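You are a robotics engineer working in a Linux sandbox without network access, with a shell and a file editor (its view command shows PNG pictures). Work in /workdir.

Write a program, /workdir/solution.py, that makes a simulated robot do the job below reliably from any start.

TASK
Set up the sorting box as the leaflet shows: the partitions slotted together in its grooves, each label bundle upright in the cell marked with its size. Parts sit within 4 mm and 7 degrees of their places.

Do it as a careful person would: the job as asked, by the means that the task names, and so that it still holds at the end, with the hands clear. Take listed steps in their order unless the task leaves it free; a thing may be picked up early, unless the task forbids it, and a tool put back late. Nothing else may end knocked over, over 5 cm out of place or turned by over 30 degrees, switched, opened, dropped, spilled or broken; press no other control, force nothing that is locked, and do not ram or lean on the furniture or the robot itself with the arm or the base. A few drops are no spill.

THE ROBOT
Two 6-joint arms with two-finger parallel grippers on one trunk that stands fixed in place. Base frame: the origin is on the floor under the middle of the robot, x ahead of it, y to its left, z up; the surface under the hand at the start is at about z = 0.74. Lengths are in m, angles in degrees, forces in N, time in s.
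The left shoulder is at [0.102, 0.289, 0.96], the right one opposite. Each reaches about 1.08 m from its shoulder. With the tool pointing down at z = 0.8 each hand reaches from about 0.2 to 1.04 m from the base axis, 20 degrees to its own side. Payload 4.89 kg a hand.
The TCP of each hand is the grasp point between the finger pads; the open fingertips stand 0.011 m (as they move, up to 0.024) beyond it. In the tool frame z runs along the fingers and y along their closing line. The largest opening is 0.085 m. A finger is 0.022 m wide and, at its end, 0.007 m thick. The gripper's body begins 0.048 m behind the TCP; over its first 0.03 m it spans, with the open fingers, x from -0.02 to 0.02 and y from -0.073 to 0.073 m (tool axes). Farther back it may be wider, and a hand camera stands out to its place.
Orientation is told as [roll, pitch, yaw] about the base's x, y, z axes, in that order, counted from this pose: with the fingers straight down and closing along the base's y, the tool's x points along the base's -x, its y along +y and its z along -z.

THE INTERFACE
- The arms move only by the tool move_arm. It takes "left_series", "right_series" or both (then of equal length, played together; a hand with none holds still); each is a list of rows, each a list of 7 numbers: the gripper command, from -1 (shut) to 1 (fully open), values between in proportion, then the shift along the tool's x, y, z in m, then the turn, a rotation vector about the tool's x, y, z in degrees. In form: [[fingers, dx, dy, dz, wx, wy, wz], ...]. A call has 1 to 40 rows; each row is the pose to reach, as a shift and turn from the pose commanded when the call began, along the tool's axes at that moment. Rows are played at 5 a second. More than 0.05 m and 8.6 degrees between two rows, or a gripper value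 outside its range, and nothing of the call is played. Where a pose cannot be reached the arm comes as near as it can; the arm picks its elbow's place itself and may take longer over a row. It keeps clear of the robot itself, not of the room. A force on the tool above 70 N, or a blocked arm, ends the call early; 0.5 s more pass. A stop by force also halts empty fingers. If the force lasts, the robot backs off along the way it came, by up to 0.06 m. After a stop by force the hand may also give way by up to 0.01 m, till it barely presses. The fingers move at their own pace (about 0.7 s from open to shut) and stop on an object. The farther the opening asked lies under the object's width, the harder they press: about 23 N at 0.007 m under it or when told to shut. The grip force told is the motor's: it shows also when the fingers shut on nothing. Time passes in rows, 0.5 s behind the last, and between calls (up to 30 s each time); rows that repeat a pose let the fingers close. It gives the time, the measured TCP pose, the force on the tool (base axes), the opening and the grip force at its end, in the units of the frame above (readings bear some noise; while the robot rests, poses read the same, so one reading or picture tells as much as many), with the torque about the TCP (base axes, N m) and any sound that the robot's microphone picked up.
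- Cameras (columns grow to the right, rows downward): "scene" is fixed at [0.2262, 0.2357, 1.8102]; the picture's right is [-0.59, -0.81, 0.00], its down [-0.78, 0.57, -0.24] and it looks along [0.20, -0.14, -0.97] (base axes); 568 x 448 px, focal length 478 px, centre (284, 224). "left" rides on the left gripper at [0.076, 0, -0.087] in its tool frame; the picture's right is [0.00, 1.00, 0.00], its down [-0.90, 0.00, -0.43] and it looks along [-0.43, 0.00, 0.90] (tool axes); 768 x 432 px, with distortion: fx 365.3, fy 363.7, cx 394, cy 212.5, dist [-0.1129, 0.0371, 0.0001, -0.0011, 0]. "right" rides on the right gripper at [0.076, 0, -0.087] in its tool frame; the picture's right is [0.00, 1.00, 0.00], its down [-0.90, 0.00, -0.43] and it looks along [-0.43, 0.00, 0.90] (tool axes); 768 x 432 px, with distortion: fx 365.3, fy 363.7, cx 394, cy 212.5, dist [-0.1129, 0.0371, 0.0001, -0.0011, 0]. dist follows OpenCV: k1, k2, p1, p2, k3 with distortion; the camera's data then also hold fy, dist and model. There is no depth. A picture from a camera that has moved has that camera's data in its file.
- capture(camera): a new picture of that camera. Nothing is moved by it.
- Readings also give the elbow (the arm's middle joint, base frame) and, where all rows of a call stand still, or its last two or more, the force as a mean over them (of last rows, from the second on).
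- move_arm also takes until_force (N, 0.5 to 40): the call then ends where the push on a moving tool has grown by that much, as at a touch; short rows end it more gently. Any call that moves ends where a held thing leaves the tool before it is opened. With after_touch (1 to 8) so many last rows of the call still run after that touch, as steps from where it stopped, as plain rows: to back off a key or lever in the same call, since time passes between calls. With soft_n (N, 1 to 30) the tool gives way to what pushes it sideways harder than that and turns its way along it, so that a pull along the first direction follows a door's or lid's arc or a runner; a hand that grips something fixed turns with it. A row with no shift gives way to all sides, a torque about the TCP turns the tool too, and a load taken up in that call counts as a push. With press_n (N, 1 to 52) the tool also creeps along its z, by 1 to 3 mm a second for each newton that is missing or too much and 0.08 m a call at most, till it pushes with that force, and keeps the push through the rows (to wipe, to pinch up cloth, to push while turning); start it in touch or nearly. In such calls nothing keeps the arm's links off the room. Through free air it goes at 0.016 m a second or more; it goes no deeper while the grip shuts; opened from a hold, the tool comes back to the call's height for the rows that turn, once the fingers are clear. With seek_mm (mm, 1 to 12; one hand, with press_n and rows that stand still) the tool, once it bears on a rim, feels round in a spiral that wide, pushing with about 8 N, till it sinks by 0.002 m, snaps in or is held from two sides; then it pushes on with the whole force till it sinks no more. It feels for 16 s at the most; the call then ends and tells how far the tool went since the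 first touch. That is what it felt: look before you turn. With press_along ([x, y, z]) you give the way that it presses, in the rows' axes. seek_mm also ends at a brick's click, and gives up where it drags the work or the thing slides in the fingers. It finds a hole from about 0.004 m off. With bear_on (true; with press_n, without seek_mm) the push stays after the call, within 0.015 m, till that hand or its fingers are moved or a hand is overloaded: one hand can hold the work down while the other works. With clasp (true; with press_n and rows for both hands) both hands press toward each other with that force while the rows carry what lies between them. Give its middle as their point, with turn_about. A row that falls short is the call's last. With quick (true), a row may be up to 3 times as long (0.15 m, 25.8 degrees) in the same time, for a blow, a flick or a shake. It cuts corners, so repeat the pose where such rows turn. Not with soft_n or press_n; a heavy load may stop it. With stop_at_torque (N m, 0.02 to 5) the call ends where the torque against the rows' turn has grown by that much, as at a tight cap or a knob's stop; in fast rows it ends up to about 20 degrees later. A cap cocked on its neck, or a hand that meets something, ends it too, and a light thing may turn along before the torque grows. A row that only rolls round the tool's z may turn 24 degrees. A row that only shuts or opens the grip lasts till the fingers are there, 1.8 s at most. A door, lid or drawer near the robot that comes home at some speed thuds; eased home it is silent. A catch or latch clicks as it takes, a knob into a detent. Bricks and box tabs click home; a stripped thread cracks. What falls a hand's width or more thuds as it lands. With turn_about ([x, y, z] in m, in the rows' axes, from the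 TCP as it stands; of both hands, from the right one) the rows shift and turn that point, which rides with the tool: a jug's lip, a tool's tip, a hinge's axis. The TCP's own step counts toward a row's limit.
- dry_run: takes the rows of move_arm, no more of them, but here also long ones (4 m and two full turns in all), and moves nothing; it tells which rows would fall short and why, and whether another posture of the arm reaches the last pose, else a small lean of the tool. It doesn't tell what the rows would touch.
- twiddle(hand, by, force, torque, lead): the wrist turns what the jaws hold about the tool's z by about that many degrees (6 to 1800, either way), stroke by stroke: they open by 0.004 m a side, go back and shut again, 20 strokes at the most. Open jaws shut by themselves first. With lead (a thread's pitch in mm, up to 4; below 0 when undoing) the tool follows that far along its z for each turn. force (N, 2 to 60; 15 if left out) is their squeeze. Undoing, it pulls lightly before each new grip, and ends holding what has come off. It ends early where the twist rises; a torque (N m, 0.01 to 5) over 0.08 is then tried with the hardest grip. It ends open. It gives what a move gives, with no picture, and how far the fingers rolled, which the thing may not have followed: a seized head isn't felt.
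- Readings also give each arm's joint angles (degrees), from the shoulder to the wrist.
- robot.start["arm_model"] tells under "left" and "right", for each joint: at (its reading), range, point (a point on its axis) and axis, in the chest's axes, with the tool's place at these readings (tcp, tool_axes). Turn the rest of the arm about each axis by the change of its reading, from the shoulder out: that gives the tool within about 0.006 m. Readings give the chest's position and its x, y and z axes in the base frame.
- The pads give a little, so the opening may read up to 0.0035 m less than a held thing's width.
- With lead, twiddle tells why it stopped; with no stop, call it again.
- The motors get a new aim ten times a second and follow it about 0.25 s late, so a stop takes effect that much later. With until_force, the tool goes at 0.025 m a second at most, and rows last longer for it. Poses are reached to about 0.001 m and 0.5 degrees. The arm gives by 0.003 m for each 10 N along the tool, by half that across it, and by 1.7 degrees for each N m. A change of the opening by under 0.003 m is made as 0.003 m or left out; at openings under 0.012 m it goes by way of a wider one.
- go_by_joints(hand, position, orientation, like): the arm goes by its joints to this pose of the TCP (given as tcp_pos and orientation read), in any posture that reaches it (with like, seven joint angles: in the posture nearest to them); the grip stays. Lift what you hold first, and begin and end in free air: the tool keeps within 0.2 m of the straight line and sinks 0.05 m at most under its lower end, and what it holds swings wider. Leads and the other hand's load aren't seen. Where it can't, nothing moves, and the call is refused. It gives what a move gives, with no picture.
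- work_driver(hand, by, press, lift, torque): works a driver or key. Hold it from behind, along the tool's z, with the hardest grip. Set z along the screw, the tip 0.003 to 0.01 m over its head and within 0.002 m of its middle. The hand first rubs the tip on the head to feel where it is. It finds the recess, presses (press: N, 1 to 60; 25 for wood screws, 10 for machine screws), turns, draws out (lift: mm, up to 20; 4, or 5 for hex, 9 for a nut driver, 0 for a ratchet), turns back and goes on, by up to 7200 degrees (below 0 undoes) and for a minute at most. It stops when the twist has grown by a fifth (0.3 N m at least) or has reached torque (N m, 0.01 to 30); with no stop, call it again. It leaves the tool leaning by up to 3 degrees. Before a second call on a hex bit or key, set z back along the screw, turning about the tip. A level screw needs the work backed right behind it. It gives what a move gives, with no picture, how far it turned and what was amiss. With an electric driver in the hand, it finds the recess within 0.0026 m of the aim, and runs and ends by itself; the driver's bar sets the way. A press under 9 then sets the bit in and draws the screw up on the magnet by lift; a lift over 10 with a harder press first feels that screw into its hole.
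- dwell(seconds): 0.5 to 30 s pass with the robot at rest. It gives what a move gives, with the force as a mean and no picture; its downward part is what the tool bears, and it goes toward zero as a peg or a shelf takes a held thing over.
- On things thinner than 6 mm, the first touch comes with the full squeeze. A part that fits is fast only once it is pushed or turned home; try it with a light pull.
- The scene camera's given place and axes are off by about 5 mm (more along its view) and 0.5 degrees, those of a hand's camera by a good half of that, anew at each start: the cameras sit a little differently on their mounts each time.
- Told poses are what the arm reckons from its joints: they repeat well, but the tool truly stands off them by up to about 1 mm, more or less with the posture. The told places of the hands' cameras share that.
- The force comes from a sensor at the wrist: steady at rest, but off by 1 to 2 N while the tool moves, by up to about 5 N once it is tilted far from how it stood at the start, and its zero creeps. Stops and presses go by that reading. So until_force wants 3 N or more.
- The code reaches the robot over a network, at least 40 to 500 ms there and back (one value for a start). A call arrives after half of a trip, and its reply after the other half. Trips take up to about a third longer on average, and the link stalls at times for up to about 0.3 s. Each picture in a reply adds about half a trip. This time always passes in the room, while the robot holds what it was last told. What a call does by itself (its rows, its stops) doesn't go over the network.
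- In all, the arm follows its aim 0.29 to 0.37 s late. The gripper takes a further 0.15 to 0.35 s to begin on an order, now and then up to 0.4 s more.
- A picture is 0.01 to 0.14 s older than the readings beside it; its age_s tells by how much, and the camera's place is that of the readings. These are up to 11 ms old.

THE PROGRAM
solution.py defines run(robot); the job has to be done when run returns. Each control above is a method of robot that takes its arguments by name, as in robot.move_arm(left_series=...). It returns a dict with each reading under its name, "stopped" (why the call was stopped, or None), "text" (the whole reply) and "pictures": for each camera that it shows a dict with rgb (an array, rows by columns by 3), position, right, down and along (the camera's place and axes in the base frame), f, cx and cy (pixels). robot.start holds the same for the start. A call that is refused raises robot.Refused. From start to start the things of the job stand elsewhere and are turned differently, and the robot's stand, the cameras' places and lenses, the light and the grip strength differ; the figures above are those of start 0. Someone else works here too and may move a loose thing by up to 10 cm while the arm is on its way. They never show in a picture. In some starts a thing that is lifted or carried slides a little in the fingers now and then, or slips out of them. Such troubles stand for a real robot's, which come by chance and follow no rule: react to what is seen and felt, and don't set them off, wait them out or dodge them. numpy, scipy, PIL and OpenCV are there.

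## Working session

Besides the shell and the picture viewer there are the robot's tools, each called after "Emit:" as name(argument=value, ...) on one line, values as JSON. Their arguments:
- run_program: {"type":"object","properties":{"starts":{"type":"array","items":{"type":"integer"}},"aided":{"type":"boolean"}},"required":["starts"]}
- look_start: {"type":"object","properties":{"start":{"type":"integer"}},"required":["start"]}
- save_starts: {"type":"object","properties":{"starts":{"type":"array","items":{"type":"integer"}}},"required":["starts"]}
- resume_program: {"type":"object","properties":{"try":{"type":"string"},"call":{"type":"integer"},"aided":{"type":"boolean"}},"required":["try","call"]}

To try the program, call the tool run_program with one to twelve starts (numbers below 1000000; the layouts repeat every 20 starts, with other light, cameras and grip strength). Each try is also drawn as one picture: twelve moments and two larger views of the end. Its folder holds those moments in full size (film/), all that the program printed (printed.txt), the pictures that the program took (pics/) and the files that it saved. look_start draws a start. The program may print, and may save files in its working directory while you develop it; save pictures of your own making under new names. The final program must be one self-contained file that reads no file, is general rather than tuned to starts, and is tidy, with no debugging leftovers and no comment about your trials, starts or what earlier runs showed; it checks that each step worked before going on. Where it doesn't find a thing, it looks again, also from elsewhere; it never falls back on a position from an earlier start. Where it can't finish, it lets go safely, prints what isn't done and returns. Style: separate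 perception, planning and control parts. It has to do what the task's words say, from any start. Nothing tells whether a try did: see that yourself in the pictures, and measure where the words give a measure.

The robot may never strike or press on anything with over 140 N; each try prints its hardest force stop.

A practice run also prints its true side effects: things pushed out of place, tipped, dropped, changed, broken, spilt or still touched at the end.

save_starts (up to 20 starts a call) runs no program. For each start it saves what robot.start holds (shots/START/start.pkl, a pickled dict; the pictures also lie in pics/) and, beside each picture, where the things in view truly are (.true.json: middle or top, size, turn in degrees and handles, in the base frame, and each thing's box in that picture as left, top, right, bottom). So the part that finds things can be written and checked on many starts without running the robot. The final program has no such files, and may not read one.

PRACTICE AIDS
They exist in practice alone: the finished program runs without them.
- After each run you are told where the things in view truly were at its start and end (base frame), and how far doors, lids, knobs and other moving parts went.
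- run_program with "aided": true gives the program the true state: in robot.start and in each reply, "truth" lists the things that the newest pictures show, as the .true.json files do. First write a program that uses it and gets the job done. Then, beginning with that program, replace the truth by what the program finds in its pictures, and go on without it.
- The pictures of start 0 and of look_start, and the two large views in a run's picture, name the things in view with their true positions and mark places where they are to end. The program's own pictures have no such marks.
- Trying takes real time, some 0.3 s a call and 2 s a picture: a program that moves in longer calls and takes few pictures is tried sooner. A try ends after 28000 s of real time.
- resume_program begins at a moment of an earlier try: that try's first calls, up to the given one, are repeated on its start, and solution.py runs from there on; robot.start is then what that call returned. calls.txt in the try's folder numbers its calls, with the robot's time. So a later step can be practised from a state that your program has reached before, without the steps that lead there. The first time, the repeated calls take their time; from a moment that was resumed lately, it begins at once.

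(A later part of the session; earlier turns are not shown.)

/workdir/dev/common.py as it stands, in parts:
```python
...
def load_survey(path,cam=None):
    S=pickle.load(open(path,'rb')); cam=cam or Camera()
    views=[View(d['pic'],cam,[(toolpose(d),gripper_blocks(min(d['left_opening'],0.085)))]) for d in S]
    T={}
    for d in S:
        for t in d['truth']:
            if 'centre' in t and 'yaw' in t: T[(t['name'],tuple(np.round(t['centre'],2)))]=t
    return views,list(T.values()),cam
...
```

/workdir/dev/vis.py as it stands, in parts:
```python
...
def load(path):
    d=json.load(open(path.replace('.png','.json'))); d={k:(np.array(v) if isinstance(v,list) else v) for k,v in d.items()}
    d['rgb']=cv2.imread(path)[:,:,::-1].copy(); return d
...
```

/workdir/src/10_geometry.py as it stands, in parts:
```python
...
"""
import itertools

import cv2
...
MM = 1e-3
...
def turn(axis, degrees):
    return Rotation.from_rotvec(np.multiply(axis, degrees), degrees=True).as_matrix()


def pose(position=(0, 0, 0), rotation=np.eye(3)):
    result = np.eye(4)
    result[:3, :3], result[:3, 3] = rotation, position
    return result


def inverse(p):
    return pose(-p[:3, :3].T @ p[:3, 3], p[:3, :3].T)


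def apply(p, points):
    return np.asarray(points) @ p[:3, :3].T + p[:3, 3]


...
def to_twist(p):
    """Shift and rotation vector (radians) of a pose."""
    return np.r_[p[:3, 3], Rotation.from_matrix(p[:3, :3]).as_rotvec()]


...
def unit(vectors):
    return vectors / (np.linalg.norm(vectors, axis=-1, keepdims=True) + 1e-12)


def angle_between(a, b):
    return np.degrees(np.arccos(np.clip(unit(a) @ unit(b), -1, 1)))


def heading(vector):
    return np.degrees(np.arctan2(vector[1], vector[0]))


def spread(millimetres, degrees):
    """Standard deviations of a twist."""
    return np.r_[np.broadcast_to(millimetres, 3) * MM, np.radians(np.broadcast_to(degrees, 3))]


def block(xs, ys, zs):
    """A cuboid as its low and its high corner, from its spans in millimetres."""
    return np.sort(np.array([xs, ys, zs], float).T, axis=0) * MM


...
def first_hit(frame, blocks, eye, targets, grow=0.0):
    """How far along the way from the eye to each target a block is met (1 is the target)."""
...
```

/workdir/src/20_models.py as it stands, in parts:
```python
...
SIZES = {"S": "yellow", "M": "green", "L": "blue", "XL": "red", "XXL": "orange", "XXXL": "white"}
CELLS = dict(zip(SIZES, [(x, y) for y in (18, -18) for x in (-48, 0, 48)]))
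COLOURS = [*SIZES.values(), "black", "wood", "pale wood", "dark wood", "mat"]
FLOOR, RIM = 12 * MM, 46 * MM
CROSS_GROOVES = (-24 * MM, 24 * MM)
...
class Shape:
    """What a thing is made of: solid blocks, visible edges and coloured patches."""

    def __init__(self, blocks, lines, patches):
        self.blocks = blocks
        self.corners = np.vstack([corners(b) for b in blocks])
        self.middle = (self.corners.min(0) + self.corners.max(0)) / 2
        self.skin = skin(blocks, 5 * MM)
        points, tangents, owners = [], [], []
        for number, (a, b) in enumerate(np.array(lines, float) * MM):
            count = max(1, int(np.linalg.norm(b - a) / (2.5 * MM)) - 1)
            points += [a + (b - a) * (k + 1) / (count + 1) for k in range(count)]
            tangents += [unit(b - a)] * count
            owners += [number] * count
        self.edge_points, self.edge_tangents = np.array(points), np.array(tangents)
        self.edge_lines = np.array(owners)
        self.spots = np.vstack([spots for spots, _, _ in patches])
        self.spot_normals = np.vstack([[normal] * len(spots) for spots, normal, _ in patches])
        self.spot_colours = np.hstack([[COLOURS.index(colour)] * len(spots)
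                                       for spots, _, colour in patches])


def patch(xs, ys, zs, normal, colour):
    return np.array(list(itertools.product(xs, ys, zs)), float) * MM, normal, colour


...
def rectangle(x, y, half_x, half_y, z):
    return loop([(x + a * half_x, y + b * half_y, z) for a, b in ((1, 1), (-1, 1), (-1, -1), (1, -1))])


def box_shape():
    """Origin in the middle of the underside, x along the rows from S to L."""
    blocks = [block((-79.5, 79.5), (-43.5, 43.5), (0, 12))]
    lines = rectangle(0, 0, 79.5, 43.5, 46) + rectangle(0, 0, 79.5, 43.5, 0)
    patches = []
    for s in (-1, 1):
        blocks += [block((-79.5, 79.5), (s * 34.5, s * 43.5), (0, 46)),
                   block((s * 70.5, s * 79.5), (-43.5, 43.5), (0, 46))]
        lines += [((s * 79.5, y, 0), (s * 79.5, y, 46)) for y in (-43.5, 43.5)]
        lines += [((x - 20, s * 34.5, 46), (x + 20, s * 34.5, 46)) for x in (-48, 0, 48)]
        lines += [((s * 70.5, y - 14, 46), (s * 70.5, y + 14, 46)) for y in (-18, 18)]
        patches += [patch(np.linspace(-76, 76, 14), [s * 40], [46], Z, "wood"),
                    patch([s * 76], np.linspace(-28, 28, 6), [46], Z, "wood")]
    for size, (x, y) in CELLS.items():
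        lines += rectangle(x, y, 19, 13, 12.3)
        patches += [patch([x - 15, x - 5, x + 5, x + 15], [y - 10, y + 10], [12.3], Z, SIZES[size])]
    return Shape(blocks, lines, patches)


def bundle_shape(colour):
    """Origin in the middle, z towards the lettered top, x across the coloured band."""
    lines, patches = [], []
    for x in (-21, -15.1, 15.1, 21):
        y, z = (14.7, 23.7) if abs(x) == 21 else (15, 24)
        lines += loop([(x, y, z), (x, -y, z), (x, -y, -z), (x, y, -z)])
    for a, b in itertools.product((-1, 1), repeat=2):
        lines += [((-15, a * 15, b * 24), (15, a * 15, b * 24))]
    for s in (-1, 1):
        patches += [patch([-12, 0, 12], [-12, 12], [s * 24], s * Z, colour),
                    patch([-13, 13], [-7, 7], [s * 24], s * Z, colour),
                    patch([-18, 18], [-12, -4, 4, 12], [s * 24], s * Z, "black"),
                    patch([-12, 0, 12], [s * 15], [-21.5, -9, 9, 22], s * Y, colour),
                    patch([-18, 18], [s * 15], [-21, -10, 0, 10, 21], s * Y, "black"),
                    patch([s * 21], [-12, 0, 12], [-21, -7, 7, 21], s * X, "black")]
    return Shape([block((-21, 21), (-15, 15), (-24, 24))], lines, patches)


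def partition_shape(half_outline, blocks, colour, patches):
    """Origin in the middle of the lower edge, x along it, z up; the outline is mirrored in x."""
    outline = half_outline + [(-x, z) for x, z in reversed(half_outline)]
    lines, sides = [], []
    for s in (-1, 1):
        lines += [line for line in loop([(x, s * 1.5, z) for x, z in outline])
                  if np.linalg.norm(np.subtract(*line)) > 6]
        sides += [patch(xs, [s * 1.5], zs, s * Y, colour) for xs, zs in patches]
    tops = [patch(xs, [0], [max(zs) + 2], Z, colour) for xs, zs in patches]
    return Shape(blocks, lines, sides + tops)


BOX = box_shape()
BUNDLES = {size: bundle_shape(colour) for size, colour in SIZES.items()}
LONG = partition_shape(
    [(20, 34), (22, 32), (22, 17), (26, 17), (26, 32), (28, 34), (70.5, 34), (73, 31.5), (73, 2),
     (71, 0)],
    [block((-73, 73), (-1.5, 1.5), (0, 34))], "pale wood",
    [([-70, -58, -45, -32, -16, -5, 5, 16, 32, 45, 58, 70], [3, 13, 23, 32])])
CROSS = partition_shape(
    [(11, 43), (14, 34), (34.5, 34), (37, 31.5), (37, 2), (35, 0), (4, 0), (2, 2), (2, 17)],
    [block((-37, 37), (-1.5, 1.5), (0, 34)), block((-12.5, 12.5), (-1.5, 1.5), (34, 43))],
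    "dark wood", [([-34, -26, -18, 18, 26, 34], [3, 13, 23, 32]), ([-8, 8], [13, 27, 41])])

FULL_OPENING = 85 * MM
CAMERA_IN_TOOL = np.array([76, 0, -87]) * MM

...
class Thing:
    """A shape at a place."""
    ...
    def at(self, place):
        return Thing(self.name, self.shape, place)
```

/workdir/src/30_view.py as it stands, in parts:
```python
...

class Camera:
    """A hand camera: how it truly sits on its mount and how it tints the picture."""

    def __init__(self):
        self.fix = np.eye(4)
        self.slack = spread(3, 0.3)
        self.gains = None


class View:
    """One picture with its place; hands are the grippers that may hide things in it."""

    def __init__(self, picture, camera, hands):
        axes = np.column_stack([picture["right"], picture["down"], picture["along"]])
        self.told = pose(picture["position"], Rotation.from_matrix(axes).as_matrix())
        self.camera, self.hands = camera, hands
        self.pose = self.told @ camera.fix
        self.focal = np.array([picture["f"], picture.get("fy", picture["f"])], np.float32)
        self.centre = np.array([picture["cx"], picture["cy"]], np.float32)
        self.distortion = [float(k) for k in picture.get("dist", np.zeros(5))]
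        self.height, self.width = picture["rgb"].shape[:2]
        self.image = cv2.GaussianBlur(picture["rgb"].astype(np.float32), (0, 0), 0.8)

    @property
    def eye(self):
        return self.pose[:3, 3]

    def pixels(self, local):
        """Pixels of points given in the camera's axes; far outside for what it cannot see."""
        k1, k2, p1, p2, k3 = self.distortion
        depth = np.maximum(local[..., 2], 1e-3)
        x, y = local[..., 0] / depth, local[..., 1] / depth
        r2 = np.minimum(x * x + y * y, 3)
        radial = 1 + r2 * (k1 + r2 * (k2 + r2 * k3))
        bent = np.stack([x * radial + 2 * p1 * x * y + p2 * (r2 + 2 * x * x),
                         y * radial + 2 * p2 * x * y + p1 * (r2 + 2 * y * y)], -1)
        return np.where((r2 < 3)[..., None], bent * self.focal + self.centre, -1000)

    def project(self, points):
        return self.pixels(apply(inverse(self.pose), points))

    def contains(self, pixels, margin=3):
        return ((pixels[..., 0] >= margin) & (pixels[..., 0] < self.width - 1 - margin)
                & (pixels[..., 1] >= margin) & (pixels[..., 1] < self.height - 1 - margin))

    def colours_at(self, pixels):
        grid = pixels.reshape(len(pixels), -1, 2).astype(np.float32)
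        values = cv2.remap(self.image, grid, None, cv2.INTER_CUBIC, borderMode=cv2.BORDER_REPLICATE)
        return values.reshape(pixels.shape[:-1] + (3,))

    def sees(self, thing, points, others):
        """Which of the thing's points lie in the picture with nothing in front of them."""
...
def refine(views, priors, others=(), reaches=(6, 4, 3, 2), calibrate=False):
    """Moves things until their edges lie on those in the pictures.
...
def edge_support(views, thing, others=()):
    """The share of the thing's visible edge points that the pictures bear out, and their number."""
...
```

```bash
cd /workdir; python3 - <<'EOF'
s=open('src/20_models.py').read()
s=s.replace('''COLOURS = [*SIZES.values(), "black", "wood", "pale wood", "dark wood", "mat"]
''','''# Ranges of hue (degrees), saturation and brightness under white light.
COLOUR_RANGES = {
    "yellow": ((41, 53), (0.48, 1), (30, 999)), "green": ((124, 142), (0.34, 1), (22, 999)),
    "blue": ((207, 227), (0.42, 1), (25, 999)), "red": ((-7, 12), (0.42, 1), (25, 999)),
    "orange": ((22, 32), (0.64, 1), (35, 999)), "white": ((-999, 999), (0, 0.15), (80, 999)),
    "black": ((-999, 999), (0, 0.16), (0, 62)), "wood": ((24, 34), (0.36, 0.6), (90, 999)),
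    "pale wood": ((34, 45), (0.17, 0.42), (65, 999)), "dark wood": ((16, 26), (0.25, 0.66), (28, 112)),
    "mat": ((151, 169), (0.2, 0.42), (20, 999))}
COLOURS = list(COLOUR_RANGES)
''')
s=s.replace('''    """What a thing is made of: solid blocks, visible edges and coloured patches."""

    def __init__(self, blocks, lines, patches):
        self.blocks = blocks
''','''    """What a thing is made of: solid blocks, visible edges and coloured patches.

    rests are the rotations in which it can lie on a level surface.
    """

    def __init__(self, blocks, lines, patches, rests):
        self.blocks, self.rests = blocks, rests
''')
s=s.replace('''                                       for spots, _, colour in patches])
''','''                                       for spots, _, colour in patches])
        self.main_colours = np.flatnonzero(np.bincount(self.spot_colours) > len(self.spots) / 4)
''')
s=s.replace("    return Shape(blocks, lines, patches)\n","    return Shape(blocks, lines, patches, [turn(Z, 0), turn(Z, 180)])\n")
s=s.replace("    return Shape([block((-21, 21), (-15, 15), (-24, 24))], lines, patches)\n","    rests = [turn(X, 0), turn(X, 90), turn(Y, 90)]\n    return Shape([block((-21, 21), (-15, 15), (-24, 24))], lines, patches, rests)\n")
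s=s.replace("    return Shape(blocks, lines, sides + tops)\n","    return Shape(blocks, lines, sides + tops, [turn(X, 0), turn(X, 90), turn(X, -90)])\n")
s=s.replace('''BOX = box_shape()
''','''def holder_shape(half):
    """The two rails between which a partition stands at first."""
    blocks = [block((-half, half), (s * 2, s * 9), (0, 8)) for s in (-1, 1)]
    lines = rectangle(0, 0, half, 9, 8) + rectangle(0, 0, half, 9, 0)
    tops = patch(np.linspace(3 - half, half - 3, 8), [-5.5, 5.5], [8], Z, "wood")
    return Shape(blocks, lines, [tops], [turn(Z, 0)])


BOX = box_shape()
''')
s=s.replace('''
FULL_OPENING =''','''HOLDERS = {LONG: holder_shape(60), CROSS: holder_shape(30.5)}

FULL_OPENING =''')
open('src/20_models.py','w').write(s)
s=open('src/30_view.py').read()
s=s.replace('''        self.image = cv2.GaussianBlur(picture["rgb"].astype(np.float32), (0, 0), 0.8)

''','''        self.image = cv2.GaussianBlur(picture["rgb"].astype(np.float32), (0, 0), 0.8)
        if camera.gains is None:
            camera.gains = white_balance(self.image)

    @functools.cached_property
    def evidence(self):
        return colour_evidence(self.image * self.camera.gains)

    @functools.cached_property
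    def rays(self):
        """The lines of sight through every fourth pixel, at depth 1 in the camera's axes."""
        grid = np.stack(np.meshgrid(np.arange(0, self.width, 4), np.arange(0, self.height, 4)), -1) + 1.5
        flat = cv2.undistortPoints(((grid - self.centre) / self.focal).reshape(-1, 1, 2), np.eye(3),
                                   np.array(self.distortion)).reshape(grid.shape)
        return np.dstack([flat, np.ones(grid.shape[:2])])

    def depth_map(self, others):
        """Depth of the hands and the known things at every fourth pixel."""
        targets = apply(self.pose, self.rays)
        depth = np.full(targets.shape[:2], np.inf)
        for solid in self.hands + [other.solid for other in others]:
            depth = np.minimum(depth, first_hit(*solid, self.eye, targets, 0.5 * MM))
        return depth

''')
s=s.replace('''class View:
''','''def white_balance(image):
    """Gains that make the table and the leaflet grey, at a standard brightness."""
    pixels = image[::4, ::4].reshape(-1, 3)
    gains = np.ones(3, np.float32)
    for tint in (0.35, 0.2, 0.12):
        balanced = pixels * gains
        grey = (balanced.min(1) > (1 - tint) * balanced.max(1)) & (pixels.max(1) < 250)
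        grey &= pixels.mean(1) > 0.55 * np.percentile(pixels.mean(1), 95)
        if grey.sum() > 200:
            level = np.median(pixels[grey], axis=0)
            gains = level.mean() / level * np.clip(165 / level.mean(), 0.7, 1.5) ** 0.5
    return gains.astype(np.float32)


def colour_evidence(image):
    """For each pixel and colour, from 100 (surely that colour) to -100 (surely not)."""
    hue, saturation, value = cv2.split(cv2.cvtColor(image, cv2.COLOR_RGB2HSV))
    hue = (hue + 60) % 360 - 60
    brightness = np.log(value + 1)
    layers = []
    for hues, saturations, values in COLOUR_RANGES.values():
        noise = 2 / (value + 1)
        excess = np.maximum.reduce([
            np.maximum(hues[0] - hue, hue - hues[1]) / (4 + 60 * noise),
            (np.maximum(saturations[0] - saturation, saturation - saturations[1]) - noise) / 0.06,
            np.maximum(np.log(values[0] + 1) - brightness, brightness - np.log(values[1] + 1)) / 0.2])
        layers.append((100 - 100 * np.clip(excess, 0, 2)).astype(np.int8))
    return np.stack(layers, -1)


class View:
''')
open('src/30_view.py','w').write(s)
s=open('src/10_geometry.py').read()
s=s.replace("import itertools\n","import functools\nimport itertools\n")
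open('src/10_geometry.py','w').write(s)
EOF
cat > src/35_search.py <<'EOF'
class Matcher:
    """Rates poses of a shape by how well its colours match some pictures."""

    def __init__(self, views, shape, others):
        self.views, self.shape, self.others = views, shape, others
        self.depths = [view.depth_map(others) for view in views]
        self.random = np.random.default_rng(0)

    @staticmethod
    def look_up(view, depth, local):
        """Columns and rows of points, and whether nothing known stands in front of them."""
        pixels = view.pixels(local)
        inside = view.contains(pixels, 1)
        columns, rows = np.moveaxis(np.where(inside[..., None], pixels + 0.5, 0).astype(int), -1, 0)
        return columns, rows, inside & (depth[rows // 4, columns // 4] > local[..., 2] - 3 * MM)

    def rate(self, poses):
        """From 1 for a full match to -1; what cannot be seen draws the rating towards 0."""
        if len(poses) > 2000:
            return np.hstack([self.rate(poses[k:k + 2000]) for k in range(0, len(poses), 2000)])
        spots, normals = self.shape.spots.astype(np.float32), self.shape.spot_normals.astype(np.float32)
        total, weights = np.zeros(len(poses)), np.full(len(poses), 1e-6)
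        for view, depth in zip(self.views, self.depths):
            relative = (inverse(view.pose) @ poses).astype(np.float32)
            turned = relative[:, :3, :3].transpose(0, 2, 1)
            local = spots @ turned + relative[:, None, :3, 3]
            facing = np.maximum(-((normals @ turned) * unit(local)).sum(-1) - 0.1, 0)
            columns, rows, seen = self.look_up(view, depth, local)
            total += (facing * seen * view.evidence[rows, columns, self.shape.spot_colours]).sum(1)
            weights += (facing * np.where(seen, 1, 0.15)).sum(1)
        return total / 100 / weights

    def likely(self, places):
        """Which places have the shape's main colours close by in most pictures that show them."""
        votes, counts = np.zeros(len(places)), np.zeros(len(places))
        radius = max(0.025, np.ptp(self.shape.corners, axis=0)[1] * 0.6)
        for view, depth in zip(self.views, self.depths):
            local = apply(inverse(view.pose), places)
            columns, rows, seen = self.look_up(view, depth, local)
            free = np.isinf(depth).repeat(4, 0).repeat(4, 1)[:view.height, :view.width]
            close = seen.copy()
            for colour in self.shape.main_colours:
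                mask = cv2.medianBlur(((view.evidence[..., colour] > 30) & free).astype(np.uint8), 3)
                distance = cv2.distanceTransform(1 - mask, cv2.DIST_L2, 3)
                close &= distance[rows, columns] * local[:, 2] / view.focal[0] < radius
            votes += close
            counts += seen
        return (votes >= 0.6 * counts) & (votes >= min(2, len(self.views)))

    def climb(self, poses, spreads, rounds=10, keep=3):
        """Improves poses by random steps that shrink, and drops the weaker ones on the way."""
        centre = pose(self.shape.middle)
        for scale in np.geomspace(1, 0.15, rounds):
            twists = self.random.normal(size=(len(poses), 40, 6)) * spreads * scale
            twists *= self.random.random(twists.shape) < 0.6
            twists[:, 0] = 0
            steps = np.tile(np.eye(4), (len(poses) * 40, 1, 1))
            steps[:, :3, :3] = Rotation.from_rotvec(twists[..., 3:].reshape(-1, 3)).as_matrix()
            steps[:, :3, 3] = twists[..., :3].reshape(-1, 3)
            trials = poses[:, None] @ centre @ steps.reshape(-1, 40, 4, 4) @ inverse(centre)
            ratings = self.rate(trials.reshape(-1, 4, 4)).reshape(-1, 40)
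            order = np.argsort(-ratings.max(1))[:max(keep, int(len(poses) * 0.75))]
            poses = trials[order, ratings.argmax(1)[order]]
        return poses[:keep]

    def quality(self, thing):
        """Joins the match of colours and the support of edges; about 1 for a right pose."""
        support, count = edge_support(self.views, thing, self.others)
        colours = self.rate(thing.pose[None])[0]
        return (0.5 * colours + 0.7 * support - 0.1) * min(1, count / 40)

    def best(self, thing, poses, spreads):
        """Fits each pose to the edges. Gives the best one as a thing, and its quality."""
        trials = [thing.at(p) for p in poses]
        for trial in trials:
            refine(self.views, {trial: spreads}, self.others, (4, 3, 2, 2))
        return max(((trial, self.quality(trial)) for trial in trials), key=lambda pair: pair[1])


def resting_poses(shape, places, step=10):
    """Every way for the shape to lie with its middle over one of the places, on their level."""
    poses = []
    for rest, yaw in itertools.product(shape.rests, range(0, 180, step)):
        rotation = turn(Z, yaw) @ rest
        lift = -((shape.corners - shape.middle) @ rotation[2]).min()
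        batch = np.tile(pose(Z * lift - rotation @ shape.middle, rotation), (len(places), 1, 1))
        batch[:, :3, 3] += places
        poses.append(batch)
    return np.concatenate(poses)


def search(views, thing, others, area, levels):
    """Looks for a thing all over an area (low and high x, y). Gives it and its quality."""
    matcher = Matcher(views, thing.shape, others)
    step = 10 * MM if thing.shape is BOX else 7 * MM
    places = np.array(list(itertools.product(*(np.arange(a, b, step) for a, b in zip(*area)), levels)))
    places = places[matcher.likely(places + Z * 0.02)]
    if not len(places):
        return None, 0.0
    places = places[matcher.random.permutation(len(places))[:900]]
    poses = resting_poses(thing.shape, places, 15 if thing.shape in BUNDLES.values() else 10)
    ranked, starts = poses[np.argsort(-matcher.rate(poses))[:1500]], []
    while len(ranked) and len(starts) < 24:
        starts.append(ranked[0])
        near = np.linalg.norm(ranked[:, :3, 3] - ranked[0, :3, 3], axis=1) < 0.015
        alike = np.abs(np.einsum("kij,ij->kj", ranked[:, :3, :3], ranked[0, :3, :3])).min(1) > 0.94
        ranked = ranked[~(near & alike)]
    tilt = 0.3 if thing.shape is BOX else 10
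    poses = matcher.climb(np.array(starts), spread(5, (tilt, tilt, 8)), keep=5)
    return matcher.best(thing, poses, spread(5, (tilt, tilt, 8)))


def follow(views, thing, others, spreads):
    """Finds a thing again close to its pose. Gives it and its quality."""
    matcher = Matcher(views, thing.shape, others)
    found = matcher.best(thing, [thing.pose], spreads)
    if found[1] < SURE:
        poses = matcher.climb(np.tile(thing.pose, (6, 1, 1)), spreads)
        found = max(found, matcher.best(thing, poses, spreads), key=lambda pair: pair[1])
    return found


def face_pictures(views, thing, others, middle, right, up, size):
    """Squared-up grey pictures of a flat part of a thing (in its axes), each with a weight."""
    xs, ys = (np.arange(-s / 2, s / 2 + 0.1, 0.5) * MM for s in size)
    points = apply(thing.pose, middle + xs[None, :, None] * right - ys[:, None, None] * up)
    normal = thing.pose[:3, :3] @ np.cross(right, up)
    for view in views:
        sight = view.eye - points.mean((0, 1))
        facing = unit(sight) @ normal
        probes = points[::6, ::6].reshape(-1, 3)
        if facing > 0.25 and view.sees(thing, probes, others).all():
            yield view.colours_at(view.project(points)).max(-1), facing ** 2 / (sight @ sight)


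def ink(grey):
    return np.clip(1 - grey / np.percentile(grey, 80) - 0.08, 0, 1)


def right_way_up(views, bundle, others):
    """The bundle's pose with z towards its top: the size is printed there and high on its faces."""
    vote = 0.0
    for s in (-1, 1):
        for grey, weight in face_pictures(views, bundle, others, s * Y * 0.015, -s * X, Z, (24, 42)):
            vote += weight * (ink(grey)[2:24].mean() - ink(grey)[-24:-2].mean())
        for grey, weight in face_pictures(views, bundle, others, s * Z * 0.024, X, s * Y, (24, 22)):
            vote += weight * s * (ink(grey)[12:-12].mean() - 0.025)
    return bundle.pose @ pose(rotation=turn(X, 180 * (vote < 0)))


def lettering(pictures):
    """The print in the best of some face pictures, brought to a standard place and size."""
    grey, _ = max(pictures, key=lambda pair: pair[1], default=(None, 0))
    if grey is None or ink(grey).sum() < 5:
        return None
    moments = cv2.moments(ink(grey))
    steps = np.linspace(-2.2, 2.2, 25, dtype=np.float32)
    xs, ys = (moments[mean] / moments["m00"] + steps * np.sqrt(moments[square] / moments["m00"])
              for mean, square in (("m10", "mu20"), ("m01", "mu02")))
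    letters = cv2.remap(ink(grey), *np.float32(np.meshgrid(xs, ys)), cv2.INTER_LINEAR)
    return (letters - letters.mean()) / letters.std()


def reading_pose(views, bundle, others, mark):
    """The bundle's pose, half turned if its top then reads the same way as its cell's mark."""
    letters = lettering(face_pictures(views, bundle, others, Z * 0.024, X, Y, (28, 22)))
    if letters is None or mark is None:
        return bundle.pose
    return bundle.pose @ pose(rotation=turn(Z, 180 * ((letters - letters[::-1, ::-1]) * mark).sum().__lt__(0)))


EOF
sed -i 's/^class Camera:/SURE, LIKELY = 0.8, 0.6    # qualities of a fit\n\n\nclass Camera:/' src/30_view.py
cat > dev/t3.py <<'EOF'
exec(open('/workdir/dev/common.py').read())
import json
for f in sorted(glob.glob('runs/007*/survey.pkl')):
    views,T,cam=load_survey(f); st=int(f[14:16])
    t0=time.time()
    box,q=search(views[:1],Thing('box',BOX),[],([0.2,-0.4],[0.8,0.4]),[0.749]); print(st,'box',box.pose[:3,3]*1e3,heading(box.pose[:3,0]),round(q,2),round(time.time()-t0,1))
    refine(views[:5],{box:spread(10,(.1,.1,3))},reaches=(8,5,3),calibrate=True)
    refine(views,{box:spread(10,(.1,.1,3))},reaches=(8,5,3,2,2),calibrate=True); cam.slack=spread(0.25,0.03)
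    order=json.load(open(f'shots/{st%20}/pics/000_scene.true.json'))['things']
    TB=dict(zip(SIZES,[t for t in order if 'bundle' in t['name']]))
    c=box.pose[:3,3]; area=(c[:2]-[0.28,0.35],c[:2]+[0.25,0.33]); known=[box]; vs=[views[i] for i in(0,1,2,3,4,8)]
    marks={s:lettering(face_pictures(views,box,[],np.array([*CELLS[s],12.3])*MM,X,Y,(35,22))) for s in SIZES}
    for s in SIZES:
        t0=time.time()
        th,q=search(vs,Thing(s,BUNDLES[s]),known,area,[c[2]-0.003])
        if th is None: print('   none',s); continue
        th.pose=right_way_up(views,th,known); th.pose=reading_pose(views,th,known,marks[s])
        print('  ',s,round(q,2),(th.pose[:3,3]-TB[s]['centre'])*1e3,'yaw',round(heading(th.pose[:3,0])),TB[s]['yaw'],'tilt',round(angle_between(th.pose[:3,2],Z)),TB[s]['tilt'],round(time.time()-t0,1)); known.append(th)
    for sh in(LONG,CROSS,CROSS,CROSS):
        t0=time.time()
        th,q=search(vs,Thing('p',sh),known,area,[c[2]])
        if th is None: print('   none'); continue
        r=to_twist(inverse(box.pose)@th.pose)
        print('   part',round(q,2),r[:3]*1e3,np.degrees(r[3:]),round(time.time()-t0,1)); known+=[th,Thing('h',HOLDERS[sh],th.pose)]
EOF
python3 dev/t3.py
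```

```text
22 box [532.98   2.24 747.72] -90.02567156712676 1.07 0.4
   S 0.97 [ 0.67 -2.31  0.8 ] yaw 106 106.0 tilt 90 90 1.6
   M 1.05 [ 0.42 -1.69  0.67] yaw 148 148.0 tilt 1 0 1.2
   L 1.05 [ 0.66 -1.5   0.54] yaw -57 123.0 tilt 0 0 1.8
   XL 0.87 [-0.12 -1.28 -0.47] yaw 9 -171.0 tilt 0 0 1.2
   XXL 0.95 [ 0.73 -1.19  0.15] yaw -61 -60.0 tilt 1 0 1.7
   XXXL 1.04 [-0.62 -2.32  0.2 ] yaw 124 -56.0 tilt 90 90 2.5
   part 0.94 [-165.67   84.6    -4.56] [ -0.9  -21.68 178.64] 3.4
   part 0.88 [-155.82    0.27   -3.42] [-20.15  -1.8  178.25] 2.2
   part 0.86 [-163.06  -75.7     1.33] [   0.2    -1.76 -179.89] 2.0
   part 0.56 [-77.84 229.41  19.23] [-19.33 -37.18 143.47] 1.8
23 box [426.   -91.49 746.56] -90.25769766780637 1.06 0.4
   S 1.0 [-0.21 -0.01  0.2 ] yaw -132 48.0 tilt 0 0 1.5
   M 0.96 [-0.78 -0.83 -0.12] yaw 54 -126.0 tilt 90 90 1.1
   L 1.02 [-0.28 -0.32 -0.3 ] yaw -92 -92.0 tilt 0 0 1.8
   XL 1.05 [-0.05 -0.24 -0.37] yaw 115 115.0 tilt 0 0 1.1
   XXL 1.01 [-0.3  -0.64 -0.61] yaw -176 -176.0 tilt 0 0 1.4
   XXXL 1.01 [-0.85  0.06 -0.14] yaw 97 97.0 tilt 0 0 4.0
   part 0.86 [-166.88   78.58   -6.98] [ -3.87  -5.24 179.49] 4.0
   part 0.9 [-163.32  -75.62    1.63] [   0.27   -1.83 -179.82] 1.8
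   part 0.87 [-160.73    0.34   -3.42] [  11.06    0.74 -179.54] 1.5
   part 0.88 [-163.67    0.48   -0.18] [  -0.16    1.07 -179.94] 1.4
24 box [430.51   3.27 745.39] -89.70933470648839 1.04 0.4
   S 0.88 [-0.4  -0.49  0.06] yaw 155 156.0 tilt 0 0 1.4
   M 1.04 [-0.07 -0.84 -0.15] yaw 109 108.0 tilt 1 0 1.1
   L 0.91 [-0.41 -0.96  0.35] yaw -108 72.0 tilt 1 0 1.6
   XL 1.01 [-0.59 -0.78  0.16] yaw 89 89.0 tilt 0 0 1.3
   XXL 0.94 [-1.47 -1.96 -0.56] yaw 111 -69.0 tilt 90 90 1.4
   XXXL 1.03 [-1.02 -0.76  0.28] yaw 60 59.0 tilt 0 0 2.5
   part 0.96 [-163.09   82.35    2.28] [   0.19   20.31 -178.84] 3.4
   part 0.87 [-163.13  -75.71    1.65] [   0.03   -2.25 -179.9 ] 2.3
   part 0.79 [-158.77    0.13   -3.8 ] [  15.36    0.58 -179.17] 2.0
   part 0.5 [-97.96 241.43  28.06] [ -2.07 -48.13 165.39] 1.9
25 box [480.66 101.02 749.54] -89.83861336536529 0.97 0.4
   S 0.85 [ 1.12 -0.92 -0.67] yaw -133 46.0 tilt 0 0 1.4
   M 0.97 [ 1.65 -0.57 -1.03] yaw 29 -151.0 tilt 1 0 1.1
   L 0.91 [ 1.55 -0.93 -0.6 ] yaw 139 139.0 tilt 1 0 1.6
   XL 0.82 [ 0.36 -0.43 -1.36] yaw 72 72.0 tilt 1 0 1.1
   XXL 0.87 [ 1.22 -1.01 -0.4 ] yaw -170 -171.0 tilt 1 0 1.0
   XXXL 1.01 [ 1.12 -1.11 -0.61] yaw 31 31.0 tilt 0 0 2.4
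   part 0.86 [-169.43   83.68   -0.82] [-11.89 -21.76 177.58] 3.3
   part 0.8 [-161.66  -77.59   -7.22] [   5.99   -9.98 -179.37] 1.8
   part 0.81 [-162.7   -75.5    -0.69] [ -1.56   1.29 179.82] 1.7
   part 0.75 [-163.74    0.56    0.84] [  1.65  -2.06 179.73] 1.6
29 box [431.91   5.81 747.43] -89.83271599988804 1.01 0.4
   S 0.95 [ 0.86 -0.1  -0.79] yaw -10 -10.0 tilt 0 0 1.6
   M 0.95 [ 1.15  0.08 -0.81] yaw 14 14.0 tilt 16 16 1.2
   L 0.98 [ 1.35  0.14 -0.73] yaw 95 95.0 tilt 1 0 1.5
   XL 0.95 [ 0.92  0.17 -1.11] yaw 144 144.0 tilt 21 21 1.2
   XXL 0.94 [ 1.37  0.12 -0.99] yaw 95 95.0 tilt 1 0 1.5
   XXXL 1.04 [ 0.89 -0.11 -0.46] yaw 148 148.0 tilt 0 0 2.3
   part 1.01 [-164.56   82.71    1.59] [   0.01   20.75 -178.74] 3.3
   part 0.82 [-158.3    -0.24   -2.93] [  14.98    0.06 -179.32] 2.1
   part 0.83 [-162.59  -77.23   -5.02] [ -1.12   9.49 179.66] 2.1
   part 0.88 [-162.72  -75.34   -0.11] [   2.59   -1.   -179.76] 1.9
35 box [428.91   5.25 748.91] -90.12023487406208 1.05 0.4
   S 1.0 [ 0.44  0.92 -0.47] yaw 63 -117.0 tilt 1 0 1.4
   M 1.03 [ 0.43  0.37 -1.34] yaw 108 -72.0 tilt 0 0 0.9
   L 1.0 [-0.42  0.81 -0.38] yaw -87 -87.0 tilt 0 0 1.4
   XL 1.04 [-0.18  1.26 -0.06] yaw -178 -178.0 tilt 1 0 1.2
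   XXL 1.01 [ 0.28  0.81 -0.73] yaw -115 -115.0 tilt 1 0 1.1
   XXXL 1.01 [ 0.22  0.85 -0.83] yaw 95 95.0 tilt 0 0 2.4
   part 0.99 [-164.14   82.42    1.2 ] [  -0.3    20.19 -178.79] 3.5
   part 0.96 [-160.07   -1.08   -2.93] [   9.79   -2.58 -179.51] 2.8
   part 0.94 [-163.21    0.27   -0.09] [  -0.35    1.15 -179.9 ] 2.5
   part 0.81 [-162.16  -77.19   -4.42] [ -2.99   7.93 179.25] 2.4
```

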